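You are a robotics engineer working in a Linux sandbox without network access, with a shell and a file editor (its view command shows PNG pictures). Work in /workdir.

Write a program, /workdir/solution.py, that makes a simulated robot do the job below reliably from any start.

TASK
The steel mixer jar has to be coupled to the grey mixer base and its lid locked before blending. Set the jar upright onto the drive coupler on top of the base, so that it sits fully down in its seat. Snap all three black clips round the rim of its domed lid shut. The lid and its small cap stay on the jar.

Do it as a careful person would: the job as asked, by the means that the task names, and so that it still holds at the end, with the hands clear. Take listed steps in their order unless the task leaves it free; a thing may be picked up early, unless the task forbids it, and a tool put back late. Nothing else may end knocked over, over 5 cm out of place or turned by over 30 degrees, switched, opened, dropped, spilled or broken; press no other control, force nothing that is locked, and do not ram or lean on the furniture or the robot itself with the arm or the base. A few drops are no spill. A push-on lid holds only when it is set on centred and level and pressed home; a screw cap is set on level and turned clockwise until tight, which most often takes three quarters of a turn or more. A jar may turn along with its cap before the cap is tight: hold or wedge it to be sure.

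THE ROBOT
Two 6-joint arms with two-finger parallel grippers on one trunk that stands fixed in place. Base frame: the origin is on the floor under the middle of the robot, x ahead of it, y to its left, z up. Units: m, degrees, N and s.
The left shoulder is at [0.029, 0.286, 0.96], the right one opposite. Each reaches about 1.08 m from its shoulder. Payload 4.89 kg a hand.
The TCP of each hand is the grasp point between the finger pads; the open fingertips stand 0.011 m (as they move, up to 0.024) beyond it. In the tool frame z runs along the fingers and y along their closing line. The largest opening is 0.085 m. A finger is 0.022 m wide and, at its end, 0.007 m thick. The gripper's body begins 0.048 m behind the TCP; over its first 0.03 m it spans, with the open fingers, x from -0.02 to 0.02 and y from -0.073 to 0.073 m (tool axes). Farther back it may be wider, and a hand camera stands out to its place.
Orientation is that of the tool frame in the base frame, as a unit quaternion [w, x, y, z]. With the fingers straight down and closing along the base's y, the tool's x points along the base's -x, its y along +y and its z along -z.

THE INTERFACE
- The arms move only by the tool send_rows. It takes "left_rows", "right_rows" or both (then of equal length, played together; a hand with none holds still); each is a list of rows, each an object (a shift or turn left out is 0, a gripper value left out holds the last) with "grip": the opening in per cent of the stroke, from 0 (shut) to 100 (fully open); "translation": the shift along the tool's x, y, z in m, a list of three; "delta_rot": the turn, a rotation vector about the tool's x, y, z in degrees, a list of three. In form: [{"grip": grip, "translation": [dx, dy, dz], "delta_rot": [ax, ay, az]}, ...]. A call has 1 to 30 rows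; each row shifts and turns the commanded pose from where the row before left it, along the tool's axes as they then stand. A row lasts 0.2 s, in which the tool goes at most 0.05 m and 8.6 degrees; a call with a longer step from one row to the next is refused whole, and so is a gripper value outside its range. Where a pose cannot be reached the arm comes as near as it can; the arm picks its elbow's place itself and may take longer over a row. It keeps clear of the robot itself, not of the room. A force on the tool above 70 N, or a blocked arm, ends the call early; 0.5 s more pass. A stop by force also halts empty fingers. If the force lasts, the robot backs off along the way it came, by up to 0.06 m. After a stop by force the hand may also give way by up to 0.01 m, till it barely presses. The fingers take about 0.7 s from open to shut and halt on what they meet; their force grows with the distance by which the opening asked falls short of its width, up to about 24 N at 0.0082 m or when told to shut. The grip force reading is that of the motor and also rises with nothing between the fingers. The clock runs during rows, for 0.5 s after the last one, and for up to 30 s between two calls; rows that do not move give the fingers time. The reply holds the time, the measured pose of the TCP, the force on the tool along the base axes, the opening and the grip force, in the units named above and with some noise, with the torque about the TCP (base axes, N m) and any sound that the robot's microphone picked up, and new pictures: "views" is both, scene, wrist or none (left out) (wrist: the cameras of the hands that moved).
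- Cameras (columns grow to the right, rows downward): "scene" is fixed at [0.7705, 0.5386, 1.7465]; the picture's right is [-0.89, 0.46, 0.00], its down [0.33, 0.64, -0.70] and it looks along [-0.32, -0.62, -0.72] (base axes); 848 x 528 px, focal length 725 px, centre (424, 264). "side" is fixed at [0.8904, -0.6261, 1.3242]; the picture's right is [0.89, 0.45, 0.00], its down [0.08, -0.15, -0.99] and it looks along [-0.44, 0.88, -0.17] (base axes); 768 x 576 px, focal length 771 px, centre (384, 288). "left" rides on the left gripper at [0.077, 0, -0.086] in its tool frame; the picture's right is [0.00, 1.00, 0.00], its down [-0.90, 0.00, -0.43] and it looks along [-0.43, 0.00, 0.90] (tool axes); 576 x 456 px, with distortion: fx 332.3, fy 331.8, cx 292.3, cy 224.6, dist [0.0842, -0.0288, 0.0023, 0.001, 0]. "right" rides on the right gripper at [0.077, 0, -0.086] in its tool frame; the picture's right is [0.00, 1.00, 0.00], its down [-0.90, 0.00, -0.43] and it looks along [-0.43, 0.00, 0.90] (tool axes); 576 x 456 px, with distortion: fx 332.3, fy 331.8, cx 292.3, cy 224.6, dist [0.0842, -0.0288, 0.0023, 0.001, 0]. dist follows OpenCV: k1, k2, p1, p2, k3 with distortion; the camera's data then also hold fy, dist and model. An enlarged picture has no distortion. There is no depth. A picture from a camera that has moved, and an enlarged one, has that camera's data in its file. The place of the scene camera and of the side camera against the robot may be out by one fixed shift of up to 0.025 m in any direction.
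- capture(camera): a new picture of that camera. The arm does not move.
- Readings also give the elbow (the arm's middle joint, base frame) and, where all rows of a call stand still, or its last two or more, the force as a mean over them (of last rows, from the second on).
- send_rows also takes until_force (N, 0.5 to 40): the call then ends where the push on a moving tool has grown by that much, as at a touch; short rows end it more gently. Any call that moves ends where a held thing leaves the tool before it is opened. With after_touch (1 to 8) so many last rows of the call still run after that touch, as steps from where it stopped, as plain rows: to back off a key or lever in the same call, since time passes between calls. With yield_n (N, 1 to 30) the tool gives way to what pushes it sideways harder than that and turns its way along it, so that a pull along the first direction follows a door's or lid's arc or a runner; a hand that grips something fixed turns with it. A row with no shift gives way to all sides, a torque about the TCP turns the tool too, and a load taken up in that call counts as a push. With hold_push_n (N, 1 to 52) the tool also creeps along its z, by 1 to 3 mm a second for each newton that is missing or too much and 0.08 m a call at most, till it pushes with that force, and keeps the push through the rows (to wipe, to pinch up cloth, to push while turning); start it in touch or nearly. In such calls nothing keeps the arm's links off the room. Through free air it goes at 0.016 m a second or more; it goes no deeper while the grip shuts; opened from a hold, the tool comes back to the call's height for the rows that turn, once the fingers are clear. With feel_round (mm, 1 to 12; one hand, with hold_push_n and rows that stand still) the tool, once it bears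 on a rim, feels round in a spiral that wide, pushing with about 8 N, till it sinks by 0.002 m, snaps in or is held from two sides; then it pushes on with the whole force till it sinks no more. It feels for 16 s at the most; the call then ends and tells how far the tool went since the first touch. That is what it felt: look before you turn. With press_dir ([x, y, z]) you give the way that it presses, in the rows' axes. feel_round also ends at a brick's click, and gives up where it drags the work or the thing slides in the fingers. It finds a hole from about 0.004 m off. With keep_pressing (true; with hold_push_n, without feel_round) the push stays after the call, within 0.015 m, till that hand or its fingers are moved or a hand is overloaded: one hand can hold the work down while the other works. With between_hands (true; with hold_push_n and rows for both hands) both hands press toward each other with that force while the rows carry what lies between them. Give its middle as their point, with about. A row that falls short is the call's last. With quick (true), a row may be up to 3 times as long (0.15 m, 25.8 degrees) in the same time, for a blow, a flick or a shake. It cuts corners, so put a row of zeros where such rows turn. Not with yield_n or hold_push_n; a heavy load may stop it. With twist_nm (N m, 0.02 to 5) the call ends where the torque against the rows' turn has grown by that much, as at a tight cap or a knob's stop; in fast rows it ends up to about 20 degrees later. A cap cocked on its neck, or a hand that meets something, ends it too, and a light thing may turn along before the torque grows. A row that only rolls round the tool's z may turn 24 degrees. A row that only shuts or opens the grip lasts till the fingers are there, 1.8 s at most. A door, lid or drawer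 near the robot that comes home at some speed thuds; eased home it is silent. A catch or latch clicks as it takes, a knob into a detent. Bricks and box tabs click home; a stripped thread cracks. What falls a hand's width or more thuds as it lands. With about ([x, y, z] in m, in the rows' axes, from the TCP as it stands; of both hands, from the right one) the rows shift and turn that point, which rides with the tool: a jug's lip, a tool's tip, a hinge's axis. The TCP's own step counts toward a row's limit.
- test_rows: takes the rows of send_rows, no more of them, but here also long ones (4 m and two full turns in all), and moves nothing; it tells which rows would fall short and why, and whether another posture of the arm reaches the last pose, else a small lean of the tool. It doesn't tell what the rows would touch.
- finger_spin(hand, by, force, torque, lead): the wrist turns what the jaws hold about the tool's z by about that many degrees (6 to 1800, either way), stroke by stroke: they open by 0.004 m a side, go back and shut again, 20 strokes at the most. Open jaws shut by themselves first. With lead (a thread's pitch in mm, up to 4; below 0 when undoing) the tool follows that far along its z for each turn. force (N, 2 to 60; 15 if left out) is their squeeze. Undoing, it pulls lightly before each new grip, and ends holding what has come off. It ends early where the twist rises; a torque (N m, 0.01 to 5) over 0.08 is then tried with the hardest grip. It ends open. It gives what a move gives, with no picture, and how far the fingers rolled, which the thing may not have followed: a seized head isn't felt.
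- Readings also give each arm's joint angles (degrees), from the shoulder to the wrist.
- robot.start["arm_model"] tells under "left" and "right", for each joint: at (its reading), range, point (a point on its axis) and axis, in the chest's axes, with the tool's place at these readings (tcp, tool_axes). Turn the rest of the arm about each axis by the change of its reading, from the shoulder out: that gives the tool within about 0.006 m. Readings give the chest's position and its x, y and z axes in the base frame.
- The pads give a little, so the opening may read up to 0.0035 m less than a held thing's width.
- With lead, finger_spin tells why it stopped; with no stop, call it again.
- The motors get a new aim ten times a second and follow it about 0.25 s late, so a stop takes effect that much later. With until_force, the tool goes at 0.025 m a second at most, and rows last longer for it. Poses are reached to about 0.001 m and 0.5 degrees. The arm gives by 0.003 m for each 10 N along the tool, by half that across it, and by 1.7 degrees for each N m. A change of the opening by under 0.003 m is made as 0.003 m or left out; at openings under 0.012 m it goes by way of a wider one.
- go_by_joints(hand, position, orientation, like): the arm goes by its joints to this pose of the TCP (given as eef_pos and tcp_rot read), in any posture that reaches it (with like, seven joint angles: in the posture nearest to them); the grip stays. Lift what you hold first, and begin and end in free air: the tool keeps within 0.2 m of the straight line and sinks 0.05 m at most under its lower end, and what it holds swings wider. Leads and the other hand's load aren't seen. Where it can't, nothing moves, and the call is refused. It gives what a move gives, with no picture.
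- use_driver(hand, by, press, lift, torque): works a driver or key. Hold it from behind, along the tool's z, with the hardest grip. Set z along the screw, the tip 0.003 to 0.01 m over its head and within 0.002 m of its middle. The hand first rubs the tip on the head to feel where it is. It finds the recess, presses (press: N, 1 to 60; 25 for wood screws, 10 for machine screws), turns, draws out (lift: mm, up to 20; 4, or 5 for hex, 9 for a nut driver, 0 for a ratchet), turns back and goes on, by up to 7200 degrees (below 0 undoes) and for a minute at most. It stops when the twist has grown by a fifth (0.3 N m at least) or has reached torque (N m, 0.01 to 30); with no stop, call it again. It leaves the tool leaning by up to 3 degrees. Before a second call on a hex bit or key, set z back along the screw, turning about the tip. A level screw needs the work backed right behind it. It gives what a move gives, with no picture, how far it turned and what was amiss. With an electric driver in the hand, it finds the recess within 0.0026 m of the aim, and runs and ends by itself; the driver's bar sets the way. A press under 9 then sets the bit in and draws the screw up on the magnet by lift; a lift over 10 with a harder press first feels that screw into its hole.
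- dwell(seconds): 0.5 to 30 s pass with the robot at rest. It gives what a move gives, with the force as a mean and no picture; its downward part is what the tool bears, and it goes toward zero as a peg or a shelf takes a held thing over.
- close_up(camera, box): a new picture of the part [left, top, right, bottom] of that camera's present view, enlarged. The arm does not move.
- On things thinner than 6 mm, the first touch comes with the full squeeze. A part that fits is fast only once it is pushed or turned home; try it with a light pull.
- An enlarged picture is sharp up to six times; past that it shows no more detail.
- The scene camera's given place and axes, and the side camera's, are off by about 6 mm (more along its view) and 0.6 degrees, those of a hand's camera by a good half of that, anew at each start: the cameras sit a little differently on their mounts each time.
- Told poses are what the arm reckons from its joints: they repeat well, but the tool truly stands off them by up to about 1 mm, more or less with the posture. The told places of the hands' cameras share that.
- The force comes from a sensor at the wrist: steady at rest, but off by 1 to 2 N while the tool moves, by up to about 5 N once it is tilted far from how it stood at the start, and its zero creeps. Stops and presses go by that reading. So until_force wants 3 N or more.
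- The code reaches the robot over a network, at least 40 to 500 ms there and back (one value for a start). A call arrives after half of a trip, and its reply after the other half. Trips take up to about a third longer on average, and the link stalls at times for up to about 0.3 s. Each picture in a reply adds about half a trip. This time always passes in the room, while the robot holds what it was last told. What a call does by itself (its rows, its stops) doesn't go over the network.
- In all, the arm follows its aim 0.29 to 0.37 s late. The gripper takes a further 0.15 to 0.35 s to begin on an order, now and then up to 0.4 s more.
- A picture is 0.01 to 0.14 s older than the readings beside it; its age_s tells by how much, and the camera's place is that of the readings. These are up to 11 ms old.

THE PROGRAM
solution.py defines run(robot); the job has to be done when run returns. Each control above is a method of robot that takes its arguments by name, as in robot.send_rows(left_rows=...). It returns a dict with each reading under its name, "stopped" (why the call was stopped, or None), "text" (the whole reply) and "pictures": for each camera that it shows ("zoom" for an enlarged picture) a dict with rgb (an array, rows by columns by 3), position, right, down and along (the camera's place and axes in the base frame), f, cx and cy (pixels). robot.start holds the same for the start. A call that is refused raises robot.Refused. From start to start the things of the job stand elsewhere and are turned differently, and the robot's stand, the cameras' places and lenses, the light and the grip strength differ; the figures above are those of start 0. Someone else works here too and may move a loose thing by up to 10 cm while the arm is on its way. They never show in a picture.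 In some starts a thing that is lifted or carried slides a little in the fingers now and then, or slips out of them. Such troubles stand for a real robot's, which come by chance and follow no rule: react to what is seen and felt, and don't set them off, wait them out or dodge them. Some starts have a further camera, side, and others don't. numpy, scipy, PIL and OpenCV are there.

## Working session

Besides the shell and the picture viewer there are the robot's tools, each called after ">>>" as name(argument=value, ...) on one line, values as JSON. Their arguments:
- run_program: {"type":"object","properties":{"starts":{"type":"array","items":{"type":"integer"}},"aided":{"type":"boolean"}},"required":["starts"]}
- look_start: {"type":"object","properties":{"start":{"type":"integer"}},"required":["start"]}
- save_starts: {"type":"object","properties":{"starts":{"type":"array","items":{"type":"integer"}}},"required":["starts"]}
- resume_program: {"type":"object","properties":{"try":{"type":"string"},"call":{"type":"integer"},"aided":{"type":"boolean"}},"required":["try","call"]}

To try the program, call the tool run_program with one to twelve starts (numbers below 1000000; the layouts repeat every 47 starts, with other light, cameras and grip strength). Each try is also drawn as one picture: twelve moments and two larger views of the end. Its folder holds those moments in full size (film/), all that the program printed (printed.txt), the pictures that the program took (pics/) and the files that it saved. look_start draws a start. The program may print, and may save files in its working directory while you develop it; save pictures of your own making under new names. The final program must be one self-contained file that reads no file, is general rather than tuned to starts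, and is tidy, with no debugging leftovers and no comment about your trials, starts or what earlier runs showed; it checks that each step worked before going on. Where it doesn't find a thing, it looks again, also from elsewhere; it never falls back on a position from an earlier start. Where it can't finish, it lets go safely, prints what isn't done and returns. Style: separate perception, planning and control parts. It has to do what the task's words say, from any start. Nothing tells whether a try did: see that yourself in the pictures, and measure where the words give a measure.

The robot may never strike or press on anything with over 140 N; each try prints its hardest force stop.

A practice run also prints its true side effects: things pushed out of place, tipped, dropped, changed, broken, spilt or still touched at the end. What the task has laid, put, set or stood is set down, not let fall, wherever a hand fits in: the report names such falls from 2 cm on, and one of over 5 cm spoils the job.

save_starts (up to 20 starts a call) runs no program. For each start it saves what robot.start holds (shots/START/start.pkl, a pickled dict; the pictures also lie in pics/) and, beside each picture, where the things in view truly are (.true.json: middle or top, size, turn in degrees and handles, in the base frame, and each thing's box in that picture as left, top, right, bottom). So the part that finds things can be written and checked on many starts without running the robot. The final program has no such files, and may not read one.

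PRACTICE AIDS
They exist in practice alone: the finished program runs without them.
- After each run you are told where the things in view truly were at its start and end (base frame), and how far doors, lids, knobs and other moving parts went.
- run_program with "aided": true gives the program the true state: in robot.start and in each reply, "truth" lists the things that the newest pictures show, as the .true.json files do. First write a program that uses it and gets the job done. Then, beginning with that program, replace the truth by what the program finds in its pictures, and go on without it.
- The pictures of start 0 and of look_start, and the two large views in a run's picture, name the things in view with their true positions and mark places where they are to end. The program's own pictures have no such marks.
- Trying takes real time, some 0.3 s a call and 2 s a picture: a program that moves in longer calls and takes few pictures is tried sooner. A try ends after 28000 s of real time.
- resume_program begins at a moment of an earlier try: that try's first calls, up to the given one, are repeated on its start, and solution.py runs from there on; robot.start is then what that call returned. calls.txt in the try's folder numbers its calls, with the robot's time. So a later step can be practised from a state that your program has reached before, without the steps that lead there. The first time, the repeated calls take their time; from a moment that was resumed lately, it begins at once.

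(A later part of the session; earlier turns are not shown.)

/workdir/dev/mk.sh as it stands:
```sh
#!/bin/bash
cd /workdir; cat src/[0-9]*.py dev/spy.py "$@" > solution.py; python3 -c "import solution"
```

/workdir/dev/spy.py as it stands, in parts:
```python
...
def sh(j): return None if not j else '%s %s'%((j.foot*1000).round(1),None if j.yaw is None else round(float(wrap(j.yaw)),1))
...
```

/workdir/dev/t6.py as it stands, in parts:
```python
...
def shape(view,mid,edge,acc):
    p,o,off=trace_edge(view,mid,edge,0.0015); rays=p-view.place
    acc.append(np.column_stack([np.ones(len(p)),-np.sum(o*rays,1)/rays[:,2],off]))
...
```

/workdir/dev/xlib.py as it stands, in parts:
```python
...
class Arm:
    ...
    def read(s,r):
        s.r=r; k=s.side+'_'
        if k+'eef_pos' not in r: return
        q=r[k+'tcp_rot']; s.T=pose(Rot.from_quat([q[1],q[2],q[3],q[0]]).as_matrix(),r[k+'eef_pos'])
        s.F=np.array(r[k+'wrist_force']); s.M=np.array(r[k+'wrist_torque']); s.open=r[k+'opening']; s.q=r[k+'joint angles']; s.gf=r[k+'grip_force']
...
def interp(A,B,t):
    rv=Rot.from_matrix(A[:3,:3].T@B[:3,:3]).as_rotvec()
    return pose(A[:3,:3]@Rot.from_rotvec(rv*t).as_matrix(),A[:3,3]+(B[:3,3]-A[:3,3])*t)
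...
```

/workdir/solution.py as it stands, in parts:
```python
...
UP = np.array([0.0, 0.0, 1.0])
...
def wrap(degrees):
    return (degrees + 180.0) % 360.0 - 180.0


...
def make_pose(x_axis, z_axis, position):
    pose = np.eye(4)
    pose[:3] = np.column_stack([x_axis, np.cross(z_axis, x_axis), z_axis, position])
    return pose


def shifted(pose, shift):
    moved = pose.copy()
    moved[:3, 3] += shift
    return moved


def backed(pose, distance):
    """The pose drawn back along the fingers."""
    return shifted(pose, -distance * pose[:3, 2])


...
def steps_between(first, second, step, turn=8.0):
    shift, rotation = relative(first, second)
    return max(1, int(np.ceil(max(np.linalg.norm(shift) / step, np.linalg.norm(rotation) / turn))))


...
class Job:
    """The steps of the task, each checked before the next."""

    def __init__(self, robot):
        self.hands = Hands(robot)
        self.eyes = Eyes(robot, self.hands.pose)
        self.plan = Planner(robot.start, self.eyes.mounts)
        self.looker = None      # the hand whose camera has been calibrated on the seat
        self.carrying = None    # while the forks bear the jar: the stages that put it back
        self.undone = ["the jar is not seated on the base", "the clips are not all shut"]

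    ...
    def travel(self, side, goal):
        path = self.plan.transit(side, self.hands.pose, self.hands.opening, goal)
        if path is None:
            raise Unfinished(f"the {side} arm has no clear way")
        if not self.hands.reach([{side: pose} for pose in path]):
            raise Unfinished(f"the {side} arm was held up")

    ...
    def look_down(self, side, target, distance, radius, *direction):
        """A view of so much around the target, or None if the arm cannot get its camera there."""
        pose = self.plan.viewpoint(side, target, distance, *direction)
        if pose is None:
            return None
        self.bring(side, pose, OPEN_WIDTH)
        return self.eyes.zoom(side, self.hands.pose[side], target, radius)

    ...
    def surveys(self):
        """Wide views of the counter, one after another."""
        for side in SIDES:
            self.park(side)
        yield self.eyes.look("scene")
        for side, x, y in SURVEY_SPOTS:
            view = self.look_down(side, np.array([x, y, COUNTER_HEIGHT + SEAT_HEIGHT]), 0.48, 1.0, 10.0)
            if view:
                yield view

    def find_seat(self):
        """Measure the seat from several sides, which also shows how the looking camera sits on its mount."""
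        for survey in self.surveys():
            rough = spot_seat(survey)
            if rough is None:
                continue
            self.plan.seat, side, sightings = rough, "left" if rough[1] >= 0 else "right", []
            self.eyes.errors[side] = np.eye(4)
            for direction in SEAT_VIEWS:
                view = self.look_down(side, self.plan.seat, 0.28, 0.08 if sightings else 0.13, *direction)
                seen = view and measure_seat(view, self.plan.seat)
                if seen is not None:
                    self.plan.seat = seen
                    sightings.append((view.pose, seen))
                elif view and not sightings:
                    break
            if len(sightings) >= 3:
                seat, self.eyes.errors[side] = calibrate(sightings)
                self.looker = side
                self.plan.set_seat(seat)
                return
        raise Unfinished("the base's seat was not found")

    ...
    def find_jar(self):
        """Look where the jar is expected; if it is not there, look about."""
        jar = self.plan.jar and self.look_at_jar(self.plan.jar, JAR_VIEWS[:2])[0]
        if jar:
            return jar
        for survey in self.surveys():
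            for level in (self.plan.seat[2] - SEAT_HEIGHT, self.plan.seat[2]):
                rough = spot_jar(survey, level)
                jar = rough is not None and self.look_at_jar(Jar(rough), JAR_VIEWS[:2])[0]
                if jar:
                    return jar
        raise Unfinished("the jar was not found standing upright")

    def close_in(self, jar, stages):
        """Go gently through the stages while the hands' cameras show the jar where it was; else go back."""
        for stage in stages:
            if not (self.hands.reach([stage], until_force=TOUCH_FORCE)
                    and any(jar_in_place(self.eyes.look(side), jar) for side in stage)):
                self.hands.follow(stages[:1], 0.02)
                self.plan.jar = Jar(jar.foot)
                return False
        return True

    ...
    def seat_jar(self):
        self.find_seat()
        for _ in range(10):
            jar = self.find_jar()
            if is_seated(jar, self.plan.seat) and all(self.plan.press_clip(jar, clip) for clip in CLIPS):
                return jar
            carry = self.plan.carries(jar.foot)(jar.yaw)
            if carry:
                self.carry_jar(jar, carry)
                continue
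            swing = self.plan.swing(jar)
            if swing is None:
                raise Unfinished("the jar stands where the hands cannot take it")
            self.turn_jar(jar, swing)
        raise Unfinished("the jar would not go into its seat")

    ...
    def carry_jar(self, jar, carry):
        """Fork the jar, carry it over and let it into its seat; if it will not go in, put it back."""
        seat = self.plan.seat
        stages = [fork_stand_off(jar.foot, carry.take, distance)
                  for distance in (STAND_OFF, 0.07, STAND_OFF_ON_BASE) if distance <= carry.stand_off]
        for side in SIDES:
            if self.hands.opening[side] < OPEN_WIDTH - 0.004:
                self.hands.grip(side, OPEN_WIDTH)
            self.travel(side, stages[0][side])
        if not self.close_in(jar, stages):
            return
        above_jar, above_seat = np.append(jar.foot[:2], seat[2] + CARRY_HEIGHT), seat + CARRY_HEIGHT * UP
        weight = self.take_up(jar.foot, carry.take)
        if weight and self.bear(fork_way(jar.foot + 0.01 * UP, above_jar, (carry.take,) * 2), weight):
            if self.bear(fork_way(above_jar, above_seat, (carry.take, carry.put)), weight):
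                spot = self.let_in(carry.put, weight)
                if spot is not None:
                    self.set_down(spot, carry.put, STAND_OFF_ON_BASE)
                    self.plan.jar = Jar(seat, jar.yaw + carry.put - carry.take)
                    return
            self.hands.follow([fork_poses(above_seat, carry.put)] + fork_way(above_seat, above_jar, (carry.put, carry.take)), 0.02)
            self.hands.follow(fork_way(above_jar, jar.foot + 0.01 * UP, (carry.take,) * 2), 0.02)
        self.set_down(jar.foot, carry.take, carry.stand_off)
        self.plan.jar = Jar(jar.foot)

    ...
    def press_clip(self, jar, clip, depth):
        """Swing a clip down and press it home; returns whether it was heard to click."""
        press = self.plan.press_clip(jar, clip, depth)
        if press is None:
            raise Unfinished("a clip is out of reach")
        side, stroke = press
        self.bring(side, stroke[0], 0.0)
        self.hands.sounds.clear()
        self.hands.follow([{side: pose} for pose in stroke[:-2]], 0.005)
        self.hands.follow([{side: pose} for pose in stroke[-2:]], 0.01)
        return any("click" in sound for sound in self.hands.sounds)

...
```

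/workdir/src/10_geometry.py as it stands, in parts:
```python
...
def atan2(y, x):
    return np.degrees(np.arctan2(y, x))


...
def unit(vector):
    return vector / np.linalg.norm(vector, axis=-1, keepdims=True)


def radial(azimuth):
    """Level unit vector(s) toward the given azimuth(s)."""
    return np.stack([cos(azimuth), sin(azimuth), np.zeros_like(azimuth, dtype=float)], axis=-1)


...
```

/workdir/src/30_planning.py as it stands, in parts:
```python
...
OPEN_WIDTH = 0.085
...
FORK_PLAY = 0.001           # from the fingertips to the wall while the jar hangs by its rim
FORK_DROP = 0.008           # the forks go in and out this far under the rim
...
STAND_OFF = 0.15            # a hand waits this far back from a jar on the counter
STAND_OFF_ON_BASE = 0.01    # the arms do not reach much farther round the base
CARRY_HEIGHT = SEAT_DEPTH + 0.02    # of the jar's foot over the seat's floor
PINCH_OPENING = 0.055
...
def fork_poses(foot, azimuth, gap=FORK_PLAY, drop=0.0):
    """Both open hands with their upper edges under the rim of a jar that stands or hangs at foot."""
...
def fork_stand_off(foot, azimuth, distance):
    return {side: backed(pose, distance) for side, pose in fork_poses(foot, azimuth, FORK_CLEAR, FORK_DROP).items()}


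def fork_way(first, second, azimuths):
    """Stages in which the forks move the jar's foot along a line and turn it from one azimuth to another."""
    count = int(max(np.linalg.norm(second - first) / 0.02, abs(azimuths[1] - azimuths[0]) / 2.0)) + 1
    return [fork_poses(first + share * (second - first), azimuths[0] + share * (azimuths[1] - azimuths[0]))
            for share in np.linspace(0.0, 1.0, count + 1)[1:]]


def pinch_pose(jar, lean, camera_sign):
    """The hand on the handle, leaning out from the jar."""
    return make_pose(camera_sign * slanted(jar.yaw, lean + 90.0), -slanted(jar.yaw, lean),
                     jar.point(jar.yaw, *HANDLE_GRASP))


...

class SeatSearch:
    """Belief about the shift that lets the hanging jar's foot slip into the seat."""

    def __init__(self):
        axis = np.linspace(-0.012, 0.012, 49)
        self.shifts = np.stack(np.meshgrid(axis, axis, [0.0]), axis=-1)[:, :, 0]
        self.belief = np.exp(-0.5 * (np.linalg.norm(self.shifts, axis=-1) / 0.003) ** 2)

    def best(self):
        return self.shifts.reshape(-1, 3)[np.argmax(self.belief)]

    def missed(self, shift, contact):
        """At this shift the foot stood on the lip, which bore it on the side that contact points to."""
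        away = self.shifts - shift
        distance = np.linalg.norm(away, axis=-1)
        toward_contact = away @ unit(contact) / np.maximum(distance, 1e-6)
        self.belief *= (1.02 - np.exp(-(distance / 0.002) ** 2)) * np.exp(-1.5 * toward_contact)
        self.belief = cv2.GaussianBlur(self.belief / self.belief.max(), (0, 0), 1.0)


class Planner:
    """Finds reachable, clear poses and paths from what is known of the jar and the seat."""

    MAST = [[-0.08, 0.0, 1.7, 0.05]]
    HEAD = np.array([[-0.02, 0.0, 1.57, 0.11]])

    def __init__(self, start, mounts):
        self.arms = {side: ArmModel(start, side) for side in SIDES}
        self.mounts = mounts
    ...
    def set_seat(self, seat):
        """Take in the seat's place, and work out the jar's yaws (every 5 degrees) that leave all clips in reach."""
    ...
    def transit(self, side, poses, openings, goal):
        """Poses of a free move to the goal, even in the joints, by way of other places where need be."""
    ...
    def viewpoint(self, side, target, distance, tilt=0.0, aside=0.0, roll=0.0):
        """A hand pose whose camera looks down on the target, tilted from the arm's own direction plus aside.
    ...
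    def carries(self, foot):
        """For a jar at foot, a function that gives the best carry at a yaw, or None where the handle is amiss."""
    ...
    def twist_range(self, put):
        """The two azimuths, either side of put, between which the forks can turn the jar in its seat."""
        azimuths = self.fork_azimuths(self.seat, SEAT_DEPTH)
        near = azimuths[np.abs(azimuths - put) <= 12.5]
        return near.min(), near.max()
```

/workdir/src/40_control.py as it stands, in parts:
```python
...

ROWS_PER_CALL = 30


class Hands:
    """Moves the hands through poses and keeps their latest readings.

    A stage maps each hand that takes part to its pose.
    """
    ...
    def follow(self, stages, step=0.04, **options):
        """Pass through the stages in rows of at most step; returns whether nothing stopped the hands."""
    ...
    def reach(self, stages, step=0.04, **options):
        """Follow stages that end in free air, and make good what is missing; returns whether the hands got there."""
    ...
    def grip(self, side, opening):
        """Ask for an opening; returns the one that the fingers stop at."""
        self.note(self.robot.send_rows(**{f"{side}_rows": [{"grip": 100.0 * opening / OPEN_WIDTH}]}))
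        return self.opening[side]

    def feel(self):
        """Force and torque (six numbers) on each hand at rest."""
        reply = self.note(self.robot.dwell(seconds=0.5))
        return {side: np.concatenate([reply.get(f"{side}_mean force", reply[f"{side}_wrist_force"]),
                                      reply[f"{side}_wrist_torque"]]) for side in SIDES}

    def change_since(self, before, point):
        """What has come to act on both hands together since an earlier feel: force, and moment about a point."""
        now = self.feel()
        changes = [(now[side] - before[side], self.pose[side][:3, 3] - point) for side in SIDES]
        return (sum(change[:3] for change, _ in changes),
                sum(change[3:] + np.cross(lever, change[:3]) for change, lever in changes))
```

View /workdir/dev/a.png

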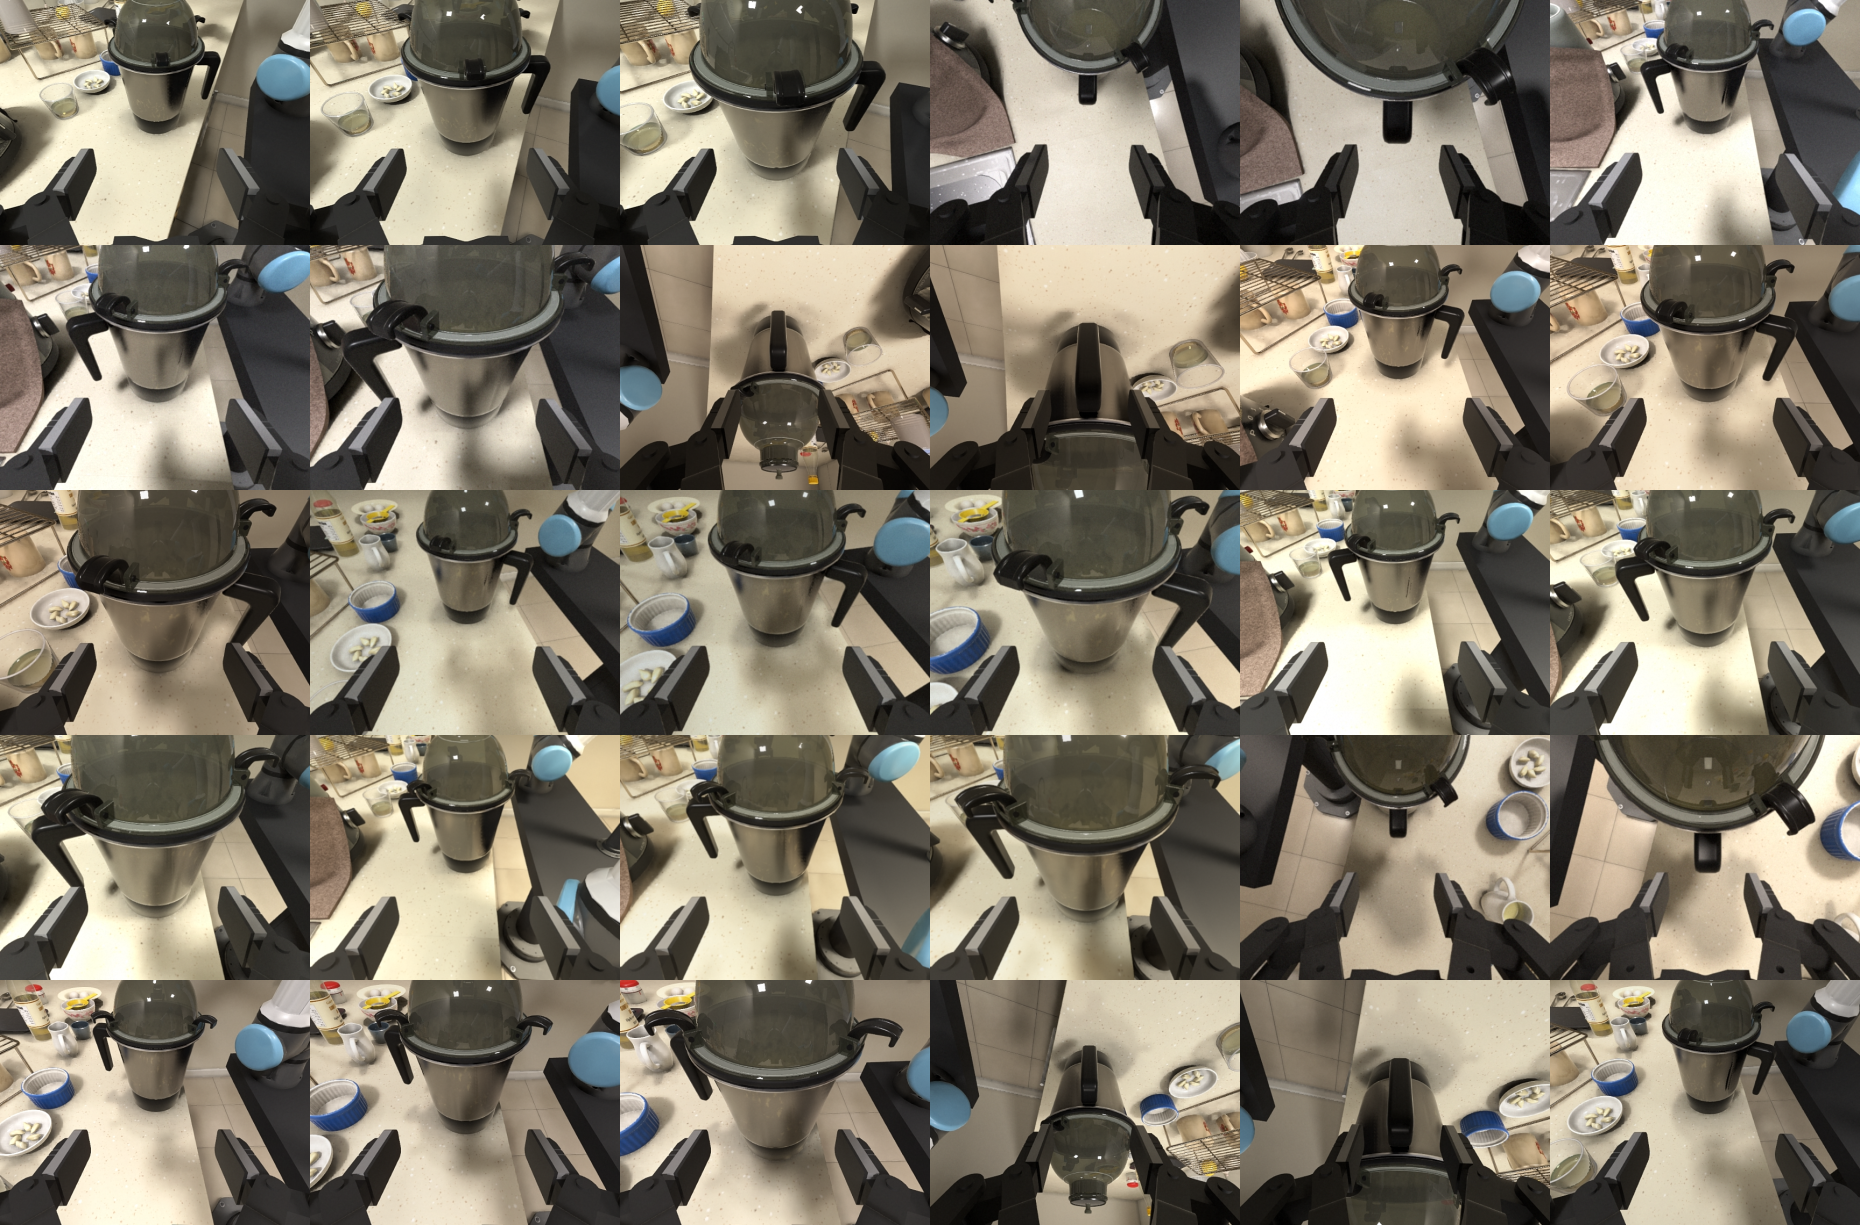

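```bash
cd /workdir/dev && cat > t11.py <<'EOF'
from recs import *
class S:
    def __init__(s,ex,kap,blur,floor,sig=0.003):
        a=np.linspace(-0.012,0.012,49); s.sh=np.stack(np.meshgrid(a,a,[0.0]),-1)[:,:,0]
        s.b=1/(1+(np.linalg.norm(s.sh,axis=-1)/sig)**2)**2; s.p=(ex,kap,blur,floor)
    def best(s): return s.sh.reshape(-1,3)[np.argmax(cv2.GaussianBlur(s.b,(0,0),2.0))]
    def missed(s,shift,c):
        ex,kap,blur,floor=s.p; away=s.sh-shift; d=np.linalg.norm(away,axis=-1); t=away@unit(c)/np.maximum(d,1e-6)
        s.b*=(1.05-np.exp(-(d/ex)**2))*(floor+np.exp(-kap*(t+1))); s.b=cv2.GaussianBlur(s.b/s.b.max(),(0,0),blur)
def sim(mk,sd,win,n=300):
    rng=np.random.default_rng(1); out=[]
    for _ in range(n):
        t=np.append(rng.normal(0,sd,2),0); s=mk()
        for k in range(30):
            b=s.best(); e=b-t-np.append(rng.normal(0,0.0005,2),0)
            if np.linalg.norm(e)<win: break
            a=atan2(e[1],e[0])+rng.normal(0,30) if rng.random()>0.1 else rng.uniform(0,360)
            s.missed(b,radial(a))
        out.append(k)
    return '%4.1f %3d %3d'%(np.mean(out),np.percentile(out,95),max(out))
cases=[(0.0018,0.001),(0.0018,0.002),(0.004,0.001)]
print('old',[sim(SeatSearch,*c) for c in cases])
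for p in [(0.0012,2.5,1.0,0.05),(0.0012,1.5,0.7,0.0),(0.0012,2.5,0.5,0.05),(0.0016,2.5,0.5,0.05),(0.0008,2.5,0.5,0.05),(0.0012,3.5,0.5,0.03)]:
    print(p,[sim(lambda:S(*p),*c) for c in cases])
EOF
python3 t11.py
```

```text
old [' 3.9  12  24', ' 1.0   3   8', ' 5.1  11  22']
(0.0012, 2.5, 1.0, 0.05) [' 2.4   6  10', ' 1.0   4   8', ' 4.7   9  16']
(0.0012, 1.5, 0.7, 0.0) [' 2.6   7  17', ' 1.0   4   8', ' 4.6  11  14']
(0.0012, 2.5, 0.5, 0.05) [' 2.6   6   9', ' 1.0   4   9', ' 4.6   9  19']
(0.0016, 2.5, 0.5, 0.05) [' 2.6   7  16', ' 1.0   3   8', ' 4.7  11  29']
(0.0008, 2.5, 0.5, 0.05) [' 2.4   6  12', ' 1.1   4   9', ' 4.9  11  18']
(0.0012, 3.5, 0.5, 0.03) [' 2.6   6  13', ' 1.0   3   9', ' 4.5   9  15']
```

```bash
cd /workdir && cat > src/00_head.py <<'EOF'
"""Couple the mixer jar to its base, then snap the three clips of its lid shut.

The jar is too heavy to hang level from a pinch on its handle, so both open
hands are forked under its rim and carry it between them. If the handle is in
the way of the forks, or would leave a clip out of reach, the jar is first
turned on the counter by its handle. The clips are swung shut with the closed
fingertips.

Parts: geometry helpers, shapes of the things, perception, planning, control
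and the job that ties them together.
"""

from dataclasses import dataclass

import cv2
import numpy as np
from scipy.optimize import least_squares
from scipy.spatial.transform import Rotation

SIDES = ("left", "right")
OTHER = {"left": "right", "right": "left"}


class Unfinished(Exception):
    """The job cannot be carried on; the message says why."""
EOF
cat > src/15_shapes.py <<'EOF'


# ---------------------------------------------------------------------------
# Shapes of the things. Heights on the jar count from its foot, azimuths from its handle.
# ---------------------------------------------------------------------------

COUNTER_HEIGHT = 0.90       # only sets the plane in which the first, rough search looks
SEAT_HEIGHT = 0.18          # floor of the seat above the counter
SEAT_DEPTH = 0.016          # lip of the seat above its floor

WALL_RADIUS = 0.070         # of the jar, just under its rim
RIM_RADIUS = 0.080
RIM_UNDERSIDE = 0.166
RIM_TOP = 0.176
HANDLE_GRASP = (0.101, 0.135)       # radius and height at which the handle is pinched
HANDLE_WIDTH = 0.023
CLIP_AZIMUTHS = np.array([34.5, 154.3, 276.5])
CLIPS = range(len(CLIP_AZIMUTHS))
CLIP_WIDTH = 0.016
CLIP_HINGE = (0.073, 0.186)         # radius and height

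# Level circles at which the brightness changes: radius, height, and 1 where the outside is the lighter, else -1.
HOLE_EDGE = (0.0235, 0.0, 1)
LIP_EDGES = ((0.0583, SEAT_DEPTH, 1), (0.0605, SEAT_DEPTH, -1))
SEAT_EDGES = (HOLE_EDGE, *LIP_EDGES)
DOME_EDGE = (0.068, 0.176, 1)
RIM_EDGES = ((0.0755, 0.1725, -1), (0.0798, 0.1703, 1))
JAR_EDGES = (DOME_EDGE, *RIM_EDGES)


@dataclass(frozen=True)
class Jar:
    foot: np.ndarray                # middle of its underside
    yaw: float | None = None        # azimuth of its handle, once known

    def point(self, azimuth, radius, height):
        """The point at a base-frame azimuth and a radius from the jar's axis, and a height."""
        return self.foot + np.asarray(radius)[..., None] * radial(azimuth) + np.asarray(height)[..., None] * UP
EOF
cat > src/20_perception.py <<'EOF'


# ---------------------------------------------------------------------------
# Perception
# ---------------------------------------------------------------------------

WORK_MIDDLE, WORK_HALF = (0.65, 0.0), 0.5       # the square that the wide search covers: all that is in reach
AZIMUTHS = np.arange(0.0, 360.0, 0.5)


def camera_pose(picture):
    return make_pose(np.array(picture["right"]), np.array(picture["along"]), np.array(picture["position"]))


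class View:
    """A picture, and where points of the room lie in it."""

    def __init__(self, picture, pose):
        self.picture = picture
        self.pose = pose
        self.place = pose[:3, 3]
        self.grey = np.log(np.asarray(picture["rgb"], np.float32).mean(axis=2) + 12.0)

    def project(self, points):
        x, y, z = np.moveaxis((points - self.place) @ self.pose[:3, :3], -1, 0)
        x, y = x / np.maximum(z, 1e-3), y / np.maximum(z, 1e-3)
        k1, k2, p1, p2, k3 = self.picture.get("dist", np.zeros(5))
        square = np.minimum(x * x + y * y, 2.0)
        gain = 1 + k1 * square + k2 * square ** 2 + k3 * square ** 3
        x, y = (x * gain + 2 * p1 * x * y + p2 * (square + 2 * x * x),
                y * gain + 2 * p2 * x * y + p1 * (square + 2 * y * y))
        return np.stack([self.picture["f"] * x + self.picture["cx"],
                         self.picture.get("fy", self.picture["f"]) * y + self.picture["cy"]], axis=-1)

    def sample(self, points):
        """Logarithm of the brightness at a grid of points; NaN outside the picture."""
        pixels = np.clip(self.project(points) - 0.5, -9.0, 9999.0).astype(np.float32)
        return cv2.remap(self.grey, pixels, None, cv2.INTER_LINEAR, borderValue=np.nan)


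class Eyes:
    """Takes pictures, and allows for how a hand's camera has been found to sit on its mount."""

    def __init__(self, robot, hand_poses):
        self.robot = robot
        self.first = robot.start["pictures"]
        self.mounts = {side: np.linalg.inv(hand_poses[side]) @ camera_pose(self.first[side]) for side in SIDES}
        self.errors = {camera: np.eye(4) for camera in self.first}

    def view(self, camera, picture):
        return View(picture, camera_pose(picture) @ self.errors[camera])

    def look(self, camera):
        return self.view(camera, self.robot.capture(camera=camera)["pictures"][camera])

    def zoom(self, side, hand_pose, target, radius):
        """An enlarged picture that covers so much around the target."""
        whole = View(self.first[side], hand_pose @ self.mounts[side])
        size = np.array(whole.grey.shape[::-1])
        half = whole.picture["f"] * radius / np.linalg.norm(target - whole.place) * size / size[1]
        half = np.minimum(half, size / 2)
        middle = np.clip(whole.project(target), half, size - half)
        box = [int(round(edge)) for edge in (*(middle - half), *(middle + half))]
        return self.view(side, self.robot.close_up(camera=side, box=box)["pictures"]["zoom"])


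def match_edges(view, edges, middle, half, rises):
    """Where the circles fit best, within half of the middle and at one of the rises over it, and how well (to 1)."""
    cell = np.clip(np.linalg.norm(middle - view.place) / view.picture["f"], 0.001, 0.0018)
    rim = int(max(edges)[0] / cell) + 3
    line = np.arange(-int(half / cell) - rim, int(half / cell) + rim + 1) * cell
    grid = middle + np.stack(np.meshgrid(line, line, [0.0]), axis=-1)[:, :, 0]
    x, y = np.meshgrid(*[np.arange(-rim, rim + 1) * cell] * 2)
    distance = np.hypot(x, y) + 1e-9
    best, match = middle, -1.0
    for rise in rises:
        votes = 0.0
        for radius, height, sign in edges:
            plan = cv2.GaussianBlur(view.sample(grid + (rise + height) * UP), (5, 5), 0.8)
            slopes = np.nan_to_num(np.gradient(plan)[::-1])
            slopes /= np.hypot(*slopes) + 0.03
            ring = np.maximum(1.0 - np.abs(distance - radius) / cell, 0.0)
            for slope, outward in zip(slopes, (x / distance, y / distance)):
                votes = votes + cv2.filter2D(slope, -1, sign * outward * ring / ring.sum())
        votes = votes[rim:-rim, rim:-rim] / len(edges)
        peak = np.unravel_index(np.argmax(votes), votes.shape)
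        if votes[peak] > match:
            best, match = grid[rim:-rim, rim:-rim][peak] + rise * UP, votes[peak]
    return best, match


def trace_edge(view, middle, edge, window):
    """Points of an expected circle, their outward directions, and how far outward of them the edge is seen."""
    radius, height, sign = edge
    outward, offsets = radial(AZIMUTHS[::4]), np.arange(-window - 0.001, window + 0.00101, 0.0001)
    points = middle + height * UP + radius * outward
    strip = cv2.GaussianBlur(view.sample(points[:, None] + offsets[:, None] * outward[:, None]), (13, 3), 2.5)
    slopes = sign * np.nan_to_num(np.gradient(strip, offsets, axis=1))[:, 9:-9]
    steepest = slopes.argmax(axis=1)
    found = (slopes.max(axis=1) > 40.0) & (steepest > 0) & (steepest < slopes.shape[1] - 1)
    return points[found], outward[found], offsets[9:-9][steepest[found]]


def fit_edges(view, edges, middle):
    """The circles' middle to a fraction of a pixel, and the share of their length that is seen there."""
    for window in (0.0015, 0.0012, 0.001, 0.0008):
        traces = [trace_edge(view, middle, edge, window) for edge in edges]
        points, outward, offsets = map(np.concatenate, zip(*traces))
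        if len(offsets) < 30:
            return middle, 0.0
        rays = points - view.place
        effects = np.column_stack([outward[:, :2], -np.sum(outward * rays, axis=1) / rays[:, 2]])
        fit = least_squares(lambda shift: (effects @ shift - offsets) / window, np.zeros(3),
                            loss="cauchy", f_scale=0.25)
        middle = middle + fit.x
    return middle, np.sum(np.abs(fit.fun) < 0.5) / (len(AZIMUTHS[::4]) * len(edges))


def spot(view, edges, level):
    """Roughly where on a level a wide view shows a thing with these circles, and how well they match."""
    middle, match = match_edges(view, edges, np.append(WORK_MIDDLE, level), WORK_HALF, np.linspace(-0.03, 0.03, 4))
    return np.append(middle[:2], level), match


def spot_seat(view):
    seat, match = spot(view, SEAT_EDGES, COUNTER_HEIGHT + SEAT_HEIGHT)
    return seat if match > 0.32 else None


def spot_jar(view, levels):
    foot, match = max((spot(view, JAR_EDGES, level) for level in levels), key=lambda spotted: spotted[1])
    return Jar(foot) if match > 0.26 else None


def measure_seat(view, guess):
    seat, match = match_edges(view, SEAT_EDGES, guess, 0.05, np.linspace(-0.04, 0.04, 21))
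    seat, share = fit_edges(view, SEAT_EDGES, seat)
    return seat if match > 0.45 and share > 0.5 else None


def calibrate(sightings):
    """The seat, and the camera's offset in its own axes, from pairs of a camera pose and where it saw the seat."""
    terms = [np.hstack([np.eye(3), -pose[:3, :3]]) for pose, _ in sightings] + [0.05 * np.eye(3, 6, 3)]
    values = [seen for _, seen in sightings] + [np.zeros(3)]
    solution = np.linalg.lstsq(np.vstack(terms), np.concatenate(values), rcond=None)[0]
    return solution[:3], shifted(np.eye(4), solution[3:])


def spokes(view, foot, radii, height, width):
    """All round the jar: the brightness of a spoke so wide, and by how much its flanks are lighter."""
    line = view.sample(Jar(foot).point(AZIMUTHS[:, None], np.linspace(*radii, 12), height)).mean(axis=1)
    line = np.nan_to_num(line, nan=view.grey.min())
    apart = np.abs(wrap(AZIMUTHS[:, None] - AZIMUTHS)) / atan2(width / 2, np.mean(radii))
    spoke, flanks = (band @ line / band.sum(axis=1) for band in (apart < 0.9, (apart > 1.2) & (apart < 2.2)))
    return spoke, flanks - spoke


def measure_yaw(view, foot, expected):
    """The clips give the yaw to a third of a turn; the dark handle, helped by what is expected, settles it."""
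    _, contrast = spokes(view, foot, (0.072, 0.086), 0.18, CLIP_WIDTH)
    clips = np.mean([np.interp(AZIMUTHS + clip, AZIMUTHS, contrast, period=360.0) for clip in CLIP_AZIMUTHS], axis=0)
    brightness, contrast = spokes(view, foot, (0.09, 0.106), 0.157, HANDLE_WIDTH)
    handle = contrast - brightness
    if expected is not None:
        handle += np.abs(wrap(AZIMUTHS - expected)) < 20.0
    options = [np.argmax(np.where(np.abs(wrap(AZIMUTHS - AZIMUTHS[clips.argmax()] - turn)) < 6.0, clips, -1.0))
               for turn in (0.0, 120.0, 240.0)]
    _, second, best = sorted(options, key=lambda option: handle[option])
    return AZIMUTHS[best] if clips[best] > 0.25 and handle[best] - handle[second] > 0.9 else None


def measure_jar(view, rough):
    """The upright jar in a view from above, near where it was thought to be; its yaw stays None if in doubt."""
    foot, match = match_edges(view, JAR_EDGES, rough.foot, 0.13, np.linspace(-0.01, 0.02, 7))
    foot, share = fit_edges(view, RIM_EDGES, foot)
    return Jar(foot, measure_yaw(view, foot, rough.yaw)) if match > 0.3 and share > 0.35 else None


def jar_in_place(view, jar):
    """Whether the part of the rim that an approaching hand sees is still where the jar was measured."""
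    foot, match = match_edges(view, JAR_EDGES, jar.foot, 0.11, (-0.004, 0.0, 0.004))
    return match > 0.16 and np.linalg.norm(foot[:2] - jar.foot[:2]) < 0.012


def open_clips(view, jar):
    """The clips that stand out from the rim."""
    _, contrast = spokes(view, jar.foot, (0.09, 0.096), 0.2, CLIP_WIDTH)
    return {clip for clip in CLIPS if np.interp(jar.yaw + CLIP_AZIMUTHS[clip], AZIMUTHS, contrast, period=360.0) > 0.45}


def is_seated(jar, seat):
    """On the coupler's teeth the jar stands 6 mm higher than in its seat, and on the lip higher still."""
    return abs(jar.foot[2] - seat[2]) < 0.003 and np.linalg.norm(jar.foot[:2] - seat[:2]) < 0.007
EOF
python3 - <<'EOF'
s=open('/workdir/src/30_planning.py').read()
a=s.index('class SeatSearch'); b=s.index('class Planner')
s=s[:a]+'''class SeatSearch:
    """Belief about the shift that lets the hanging jar's foot slip into the seat."""

    def __init__(self):
        axis = np.linspace(-0.012, 0.012, 49)
        self.shifts = np.stack(np.meshgrid(axis, axis, [0.0]), axis=-1)[:, :, 0]
        self.belief = (1.0 + (np.linalg.norm(self.shifts, axis=-1) / 0.003) ** 2) ** -2

    def best(self):
        return self.shifts.reshape(-1, 3)[np.argmax(cv2.GaussianBlur(self.belief, (0, 0), 2.0))]

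    def missed(self, contact):
        """At the best shift the foot stood on the lip, which bore it on the side that contact points to."""
        away = self.shifts - self.best()
        distance = np.linalg.norm(away, axis=-1)
        toward_contact = away @ unit(contact) / np.maximum(distance, 1e-6)
        self.belief *= (1.05 - np.exp(-(distance / 0.001) ** 2)) * (0.05 + np.exp(-2.5 * (1.0 + toward_contact)))
        self.belief = cv2.GaussianBlur(self.belief / self.belief.max(), (0, 0), 1.0)


'''+s[b:]
a=s.index('def fork_way'); b=s.index('def pinch_pose')
s=s[:a]+'''def fork_way(feet, azimuths, gap):
    """Stages in which the forks move the jar's foot from one place to another and turn between two azimuths."""
    count = int(max(np.linalg.norm(feet[1] - feet[0]) / 0.02, abs(azimuths[1] - azimuths[0]) / 2.0)) + 2
    return [fork_poses(foot, azimuth, gap)
            for foot, azimuth in zip(np.linspace(*feet, count)[1:], np.linspace(*azimuths, count)[1:])]


'''+s[b:]
s=s.replace("return near.min(), near.max()","return near.min(initial=put), near.max(initial=put)")
open('/workdir/src/30_planning.py','w').write(s)

s=open('/workdir/src/40_control.py').read()
s=s.replace('''ROWS_PER_CALL = 30
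''','''ROWS_PER_CALL = 30
TOUCH_FORCE = 4.0
JAR_WEIGHT = (6.0, 14.0)        # what the forks should bear together
ABOVE_LIP = SEAT_DEPTH + 0.005  # heights of the jar's foot over the seat's floor while it is let down
PAST_LIP = SEAT_DEPTH - 0.002
PAST_TEETH = 0.0045
''')
s+='''

class Forks:
    """Both open hands, moved as one under the jar's rim. Their place is that of the foot of a jar hanging on them."""

    def __init__(self, hands, foot, azimuth):
        self.hands = hands
        self.home = (foot, azimuth)
        self.foot, self.azimuth = foot - FORK_DROP * UP, azimuth
        self.weight = None

    def move(self, foot, azimuth=None, step=0.021, gap=FORK_PLAY):
        azimuth = self.azimuth if azimuth is None else azimuth
        way = fork_way((self.foot, foot), (self.azimuth, azimuth), gap)
        self.foot, self.azimuth = foot, azimuth
        return self.hands.follow(way, step)

    def take_up(self):
        """Slide under the rim and raise it a little; returns whether both forks bear their share of the jar."""
        for gap, force in ((0.006, TOUCH_FORCE), (FORK_PLAY, 2.5 * TOUCH_FORCE)):
            if not self.hands.reach([fork_poses(self.foot, self.azimuth, gap)], 0.005, until_force=force):
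                return False
        free = self.hands.feel()
        self.move(self.home[0] + 0.01 * UP, step=0.003)
        laden = self.hands.feel()
        shares = [free[side][2] - laden[side][2] for side in SIDES]
        self.weight = sum(shares)
        return JAR_WEIGHT[0] < self.weight < JAR_WEIGHT[1] and min(shares) > 0.2 * self.weight

    def bear(self, foot, azimuth=None):
        """Carry the jar there; returns whether the forks still have its weight."""
        before = self.hands.feel()
        return self.move(foot, azimuth) and abs(self.hands.change_since(before, foot)[0][2]) < self.weight / 2

    def let_in(self, seat, twist_range):
        """Lower the jar past the seat's lip and the coupler's teeth; returns whether it then stands on the floor."""
        search, azimuth = SeatSearch(), self.azimuth
        for _ in range(16):
            spot = seat + search.best()
            self.move(spot + ABOVE_LIP * UP, azimuth, 0.005)
            hanging = self.hands.feel()
            support, moment = self.lower(spot + PAST_LIP * UP, hanging)
            if support > 0.45:
                search.missed(np.cross(UP, moment))
                self.move(spot + ABOVE_LIP * UP, step=0.003)
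                continue
            for _ in range(8):
                if self.lower(spot + PAST_TEETH * UP, hanging)[0] < 0.6:
                    self.move(self.foot, azimuth, 0.003)
                    return self.lower(spot - FORK_DROP * UP, hanging)[0] > 0.6
                self.ratchet(spot, twist_range)
            return False
        return False

    def lower(self, foot, hanging):
        """Go down gently; returns the share of the weight that something else has taken, and its moment."""
        self.move(foot, step=0.002)
        force, moment = self.hands.change_since(hanging, foot)
        return force[2] / self.weight, moment

    def ratchet(self, spot, twist_range):
        """With the teeth tip on tip, turn the jar back while both couplers follow, and forward while lifted off."""
        self.move(self.foot, twist_range[0], 0.003, gap=-0.0015)
        self.move(self.foot, step=0.003)
        self.move(spot + PAST_LIP * UP, step=0.003)
        self.move(self.foot, twist_range[1], 0.003)

    def put_back(self, height):
        """Set the jar down where it was taken up; away from there, the way leads over the given height."""
        foot, azimuth = self.home
        if np.linalg.norm(self.foot[:2] - foot[:2]) > 0:
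            self.move(np.append(self.foot[:2], height), step=0.005)
            self.move(np.append(foot[:2], height), azimuth)
        if self.foot[2] > foot[2] + 0.01:
            self.move(foot + 0.01 * UP)
        self.move(foot - FORK_DROP * UP, step=0.002)

    def draw_out(self, stand_off):
        foot = self.foot + FORK_DROP * UP
        self.hands.follow([fork_stand_off(foot, self.azimuth, 0.0)], 0.01)
        self.hands.follow([fork_stand_off(foot, self.azimuth, stand_off)], 0.03)
'''
open('/workdir/src/40_control.py','w').write(s)
EOF
cat > src/50_job.py <<'EOF'


# ---------------------------------------------------------------------------
# The job
# ---------------------------------------------------------------------------

# Directions to look from: tilt from straight down, azimuth from the arm's own side, and roll of the wrist.
SEAT_VIEWS = ((20.0, 0.0, 0.0), (35.0, -60.0, -90.0), (20.0, 0.0, -170.0), (35.0, 60.0, 90.0))
JAR_VIEWS = ((0.0, 0.0, 0.0), (18.0, 0.0, 0.0), (15.0, -70.0, -60.0), (15.0, 70.0, 60.0))
# Hand, and middle of its view, for looking about.
SURVEY_SPOTS = (("left", 0.55, 0.05), ("right", 0.45, -0.2), ("left", 0.5, 0.3), ("left", 0.75, 0.15),
                ("right", 0.7, -0.25))
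ROUNDS = 12


class Job:
    """The steps of the task, each checked before the next."""

    def __init__(self, robot):
        self.hands = Hands(robot)
        self.eyes = Eyes(robot, self.hands.pose)
        self.plan = Planner(robot.start, self.eyes.mounts)
        self.looker = None      # the hand whose camera has been calibrated on the seat
        self.doubted = None     # the jar's foot when an approach was last broken off
        self.seated = False

    def work(self):
        self.find_seat()
        for _ in range(ROUNDS):
            jar = self.find_jar()
            self.seated = is_seated(jar, self.plan.seat)
            if not (self.seated and all(self.plan.press_clip(jar, clip) for clip in CLIPS)):
                self.move_jar(jar)
            elif self.shut_clips(jar):
                return
        raise Unfinished("repeated attempts did not get there")

    def undone(self):
        return ("" if self.seated else "the jar is not in its seat, and ") + "the clips are not all shut"

    # Getting about

    def travel(self, side, goal):
        for _ in range(2):
            path = self.plan.transit(side, self.hands.pose, self.hands.opening, goal)
            if path is None:
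                raise Unfinished(f"the {side} arm has no clear way")
            if self.hands.reach([{side: pose} for pose in path]):
                return
        raise Unfinished(f"the {side} arm was held up")

    def park(self, side):
        if steps_between(self.hands.pose[side], self.plan.park(side), 0.01) > 1:
            self.travel(side, self.plan.park(side))

    def bring(self, goals, opening):
        """Bring the hands to their goals one by one, with a hand that has none out of the way."""
        for side in set(SIDES) - set(goals):
            self.park(side)
        for side, goal in goals.items():
            if abs(self.hands.opening[side] - opening) > 0.004:
                self.hands.grip(side, opening)
            self.travel(side, goal)

    def look_down(self, side, target, distance, radius, *direction):
        """A view of so much around the target, or None if the arm cannot get its camera there."""
        pose = self.plan.viewpoint(side, target, distance, *direction)
        if pose is None:
            return None
        self.bring({side: pose}, OPEN_WIDTH)
        return self.eyes.zoom(side, self.hands.pose[side], target, radius)

    # Finding things

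    def surveys(self):
        """Wide views of the counter, one after another."""
        yield self.eyes.look("scene")
        for side in SIDES:
            self.park(side)
        yield self.eyes.look("scene")
        for side, x, y in SURVEY_SPOTS:
            view = self.look_down(side, np.array([x, y, COUNTER_HEIGHT + SEAT_HEIGHT]), 0.48, 1.0, 10.0)
            if view:
                yield view

    def find_seat(self):
        """Measure the seat from several sides, which also shows how the looking camera sits on its mount."""
        for survey in self.surveys():
            rough = spot_seat(survey)
            if rough is None:
                continue
            self.plan.seat, self.plan.jar = rough, self.plan.jar or spot_jar(survey, [rough[2] - SEAT_HEIGHT])
            side, sightings = "left" if rough[1] >= 0 else "right", []
            self.eyes.errors[side] = np.eye(4)
            for direction in SEAT_VIEWS:
                view = self.look_down(side, self.plan.seat, 0.28, 0.08 if sightings else 0.13, *direction)
                seen = view and measure_seat(view, self.plan.seat)
                if seen is not None:
                    self.plan.seat = seen
                    sightings.append((view.pose, seen))
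                elif view and not sightings:
                    break
            if len(sightings) >= 3:
                seat, self.eyes.errors[side] = calibrate(sightings)
                self.looker = side
                self.plan.set_seat(seat)
                return
        raise Unfinished("the base's seat was not found")

    def look_at_jar(self, rough, directions=JAR_VIEWS):
        """The jar as measured from above near where it is thought to be, and the view that showed it."""
        self.plan.jar, misses = rough, 0
        for direction in (directions[0], *directions):
            aim = self.plan.jar
            view = self.look_down(self.looker, aim.foot + RIM_TOP * UP, 0.3, 0.14, *direction)
            jar = view and measure_jar(view, aim)
            if jar:
                self.plan.jar = jar
                if jar.yaw is not None and np.linalg.norm(jar.foot - aim.foot) < 0.025:
                    return jar, view
            elif view and (misses := misses + 1) == 3:
                break
        return None, None

    def find_jar(self):
        """Look where the jar is expected; if it is not there, look about."""
        jar = self.plan.jar and self.look_at_jar(self.plan.jar)[0]
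        if jar:
            return jar
        for survey in self.surveys():
            rough = spot_jar(survey, [self.plan.seat[2] - SEAT_HEIGHT, self.plan.seat[2]])
            jar = rough and self.look_at_jar(rough)[0]
            if jar:
                return jar
        raise Unfinished("the jar was not found standing upright")

    def close_in(self, jar, stages):
        """Go gently through the stages while the hands' cameras show the jar where it was; else go back.

        A jar that they doubted before, and that has been measured in the same place since, is taken on trust.
        """
        trusted = self.doubted is not None and np.linalg.norm(jar.foot - self.doubted) < 0.003
        self.doubted = None
        for stage in stages:
            if not (self.hands.reach([stage], until_force=TOUCH_FORCE)
                    and (trusted or any(jar_in_place(self.eyes.look(side), jar) for side in stage))):
                self.hands.follow(stages[:1], 0.02)
                self.doubted = jar.foot
                return False
        return True

    # Seating the jar

    def move_jar(self, jar):
        """Carry the jar into its seat, or else turn it so that it can be carried."""
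        carry = self.plan.carries(jar.foot)(jar.yaw)
        swing = None if carry else self.plan.swing(jar)
        if carry:
            self.carry_jar(jar, carry)
        elif swing:
            self.turn_jar(jar, swing)
        else:
            raise Unfinished("the jar stands where the hands cannot take it")

    def turn_jar(self, jar, swing):
        side, poses = swing.side, swing.poses
        stages = [{side: backed(poses[0], distance)} for distance in (STAND_OFF, 0.11)]
        self.bring(stages[0], PINCH_OPENING)
        if not self.close_in(jar, stages):
            return
        try:
            if (self.hands.reach([{side: poses[0]}], until_force=TOUCH_FORCE)
                    and abs(self.hands.grip(side, 0.0) - HANDLE_WIDTH) < 0.005
                    and self.hands.follow([{side: pose} for pose in poses])):
                self.plan.jar = swing.result
        finally:
            self.hands.grip(side, PINCH_OPENING)
            self.hands.follow([{side: backed(self.hands.aim[side], STAND_OFF)}], 0.03)

    def carry_jar(self, jar, carry):
        """Fork the jar, carry it over and let it into its seat; if it will not go in, put it back."""
        seat, height = self.plan.seat, self.plan.seat[2] + CARRY_HEIGHT
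        stages = [fork_stand_off(jar.foot, carry.take, distance)
                  for distance in (STAND_OFF, 0.07, STAND_OFF_ON_BASE) if distance <= carry.stand_off]
        self.bring(stages[0], OPEN_WIDTH)
        if not self.close_in(jar, stages):
            return
        forks, arrived, placed = Forks(self.hands, jar.foot, carry.take), False, False
        try:
            arrived = (forks.take_up() and forks.bear(np.append(jar.foot[:2], height))
                       and forks.bear(np.append(seat[:2], height), carry.put))
            placed = arrived and forks.let_in(seat, self.plan.twist_range(carry.put))
        finally:
            if not placed:
                forks.put_back(height)
            forks.draw_out(STAND_OFF_ON_BASE if placed else carry.stand_off)
        if placed:
            self.plan.jar = Jar(seat, jar.yaw + carry.put - carry.take)
        elif arrived and carry.stand_off == STAND_OFF:
            self.find_seat()

    # Shutting the clips

    def shut_clips(self, jar):
        """Press each clip till it has clicked and lies flat; returns whether all do, with the jar still seated."""
        shut = set()
        for attempt in range(3):
            shut |= {clip for clip in CLIPS if clip not in shut and self.press_clip(jar, clip, 0.0015 * attempt)}
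            jar, view = self.look_at_jar(jar, JAR_VIEWS[attempt:])
            if jar is None or not is_seated(jar, self.plan.seat):
                return False
            standing = open_clips(view, jar)
            shut -= standing
            if len(shut) == len(CLIPS):
                break
        return not standing

    def press_clip(self, jar, clip, depth):
        """Swing a clip down and press it home; returns whether it was heard to click."""
        press = self.plan.press_clip(jar, clip, depth)
        if press is None:
            return False
        side, stroke = press
        self.bring({side: stroke[0]}, 0.0)
        self.hands.sounds.clear()
        try:
            self.hands.follow([{side: pose} for pose in stroke[:-2]], 0.005)
        finally:
            self.hands.follow([{side: pose} for pose in stroke[-2:]], 0.01)
        return any("click" in sound for sound in self.hands.sounds)


def run(robot):
    job = Job(robot)
    try:
        job.work()
    except (Unfinished, robot.Refused) as trouble:
        print(f"Not done: {job.undone()} ({trouble}).")
    for side in SIDES:
        try:
            job.park(side)
        except (Unfinished, robot.Refused) as trouble:
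            print(f"The {side} hand stays where it is ({trouble}).")
EOF
cat > dev/spy.py <<'EOF'


import pickle as _pickle, traceback as _tb
np.set_printoptions(precision=4, suppress=True, linewidth=170)
def thing(tr,name): return [t for t in tr or [] if t['name']==name]
class Spy:
    def __init__(s,robot): s.r=robot; s.start=robot.start; s.Refused=robot.Refused; s.last=robot.start; s.truth=robot.start.get('truth')
    def __getattr__(s,k):
        f=getattr(s.r,k)
        def g(**kw):
            r=f(**kw); s.last=r
            if r.get('pictures'): s.truth=r.get('truth')
            if r.get('stopped') or r.get('heard') not in (None,'click'): print('   !',k,r.get('time_s'),r.get('stopped'),r.get('heard'))
            return r
        return g
REC=[]; G={}
def true_jar(tr):
    l=thing(tr,'domed lid')
    return Jar(np.array(l[0]['centre'])-0.211*UP,l[0]['yaw']) if l else None
def record(tag,view,**kw):
    REC.append(dict(tag=tag,picture=view.picture,pose=view.pose,truth=G['spy'].truth,seat=G.get('seat'),**kw))
def trace(cls,name,fmt=None):
    f=getattr(cls,name) if cls else globals()[name]
    def g(*a,**k):
        r=f(*a,**k)
        try:
            t=fmt(a,r) if fmt else ''
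            if t is not None: print('%.0f'%G['spy'].last.get('time_s',0),name,t,end='; ')
        except Exception as e: print(name,'trace',e)
        return r
    setattr(cls,name,g) if cls else globals().__setitem__(name,g)
def sh(j): return None if not j else '%s %s'%((j.foot*1000).round(1),None if j.yaw is None else round(float(wrap(j.yaw)),1))
_me=match_edges
def match_edges(*a):
    r=_me(*a); G['m']=r; return r
trace(Job,'turn_jar',lambda a,r:'%s %.0f'%(a[2].side,a[2].result.yaw-a[1].yaw))
trace(Forks,'take_up',lambda a,r:'%s %s %s'%(a[0].azimuth,r,a[0].weight and round(a[0].weight,1)))
trace(Forks,'bear',lambda a,r:None if r else 'LOST')
trace(Forks,'ratchet',lambda a,r:'')
trace(Forks,'put_back',lambda a,r:'')
trace(Forks,'let_in',lambda a,r:'%s %s'%(r,((a[0].foot-a[1])*1000)[:2]))
trace(Job,'press_clip',lambda a,r:None if r else (a[2],r))
trace(SeatSearch,'missed',lambda a,r:'%.0f'%atan2(a[1][1],a[1][0]))
trace(None,'spot_seat',lambda a,r:record('survey',a[0]) or '%.2f'%G['m'][1])
trace(None,'spot_jar',lambda a,r:'%.2f %s'%(G['m'][1],sh(r)))
trace(None,'measure_seat',lambda a,r:record('seat',a[0]) or (None if r is not None else 'NONE'))
trace(None,'calibrate',lambda a,r:'%s'%(r[0]*1000).round(1))
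trace(None,'measure_jar',lambda a,r:record('jar',a[0]) or '%.2f %s'%(G['m'][1],sh(r)))
trace(None,'jar_in_place',lambda a,r:record('place',a[0],jar=(a[1].foot,a[1].yaw),m=G['m']) or (None if r else 'NO %.2f %s'%(G['m'][1],((G['m'][0]-a[1].foot)*1000).round())))
trace(None,'open_clips',lambda a,r:r)
_run=run
def run(robot):
    spy=G['spy']=Spy(robot)
    s=thing(spy.truth,'mixer jar seat'); G['seat']=np.array(s[0]['top']) if s else None
    try: _run(spy)
    finally: _pickle.dump(REC,open('rec.pkl','wb'))
EOF
bash dev/mk.sh && python3 -m pyflakes solution.py 2>/dev/null; awk 'length>120{print FILENAME": "FNR}' src/*.py
```

```text
src/30_planning.py: 353
src/30_planning.py: 392
```

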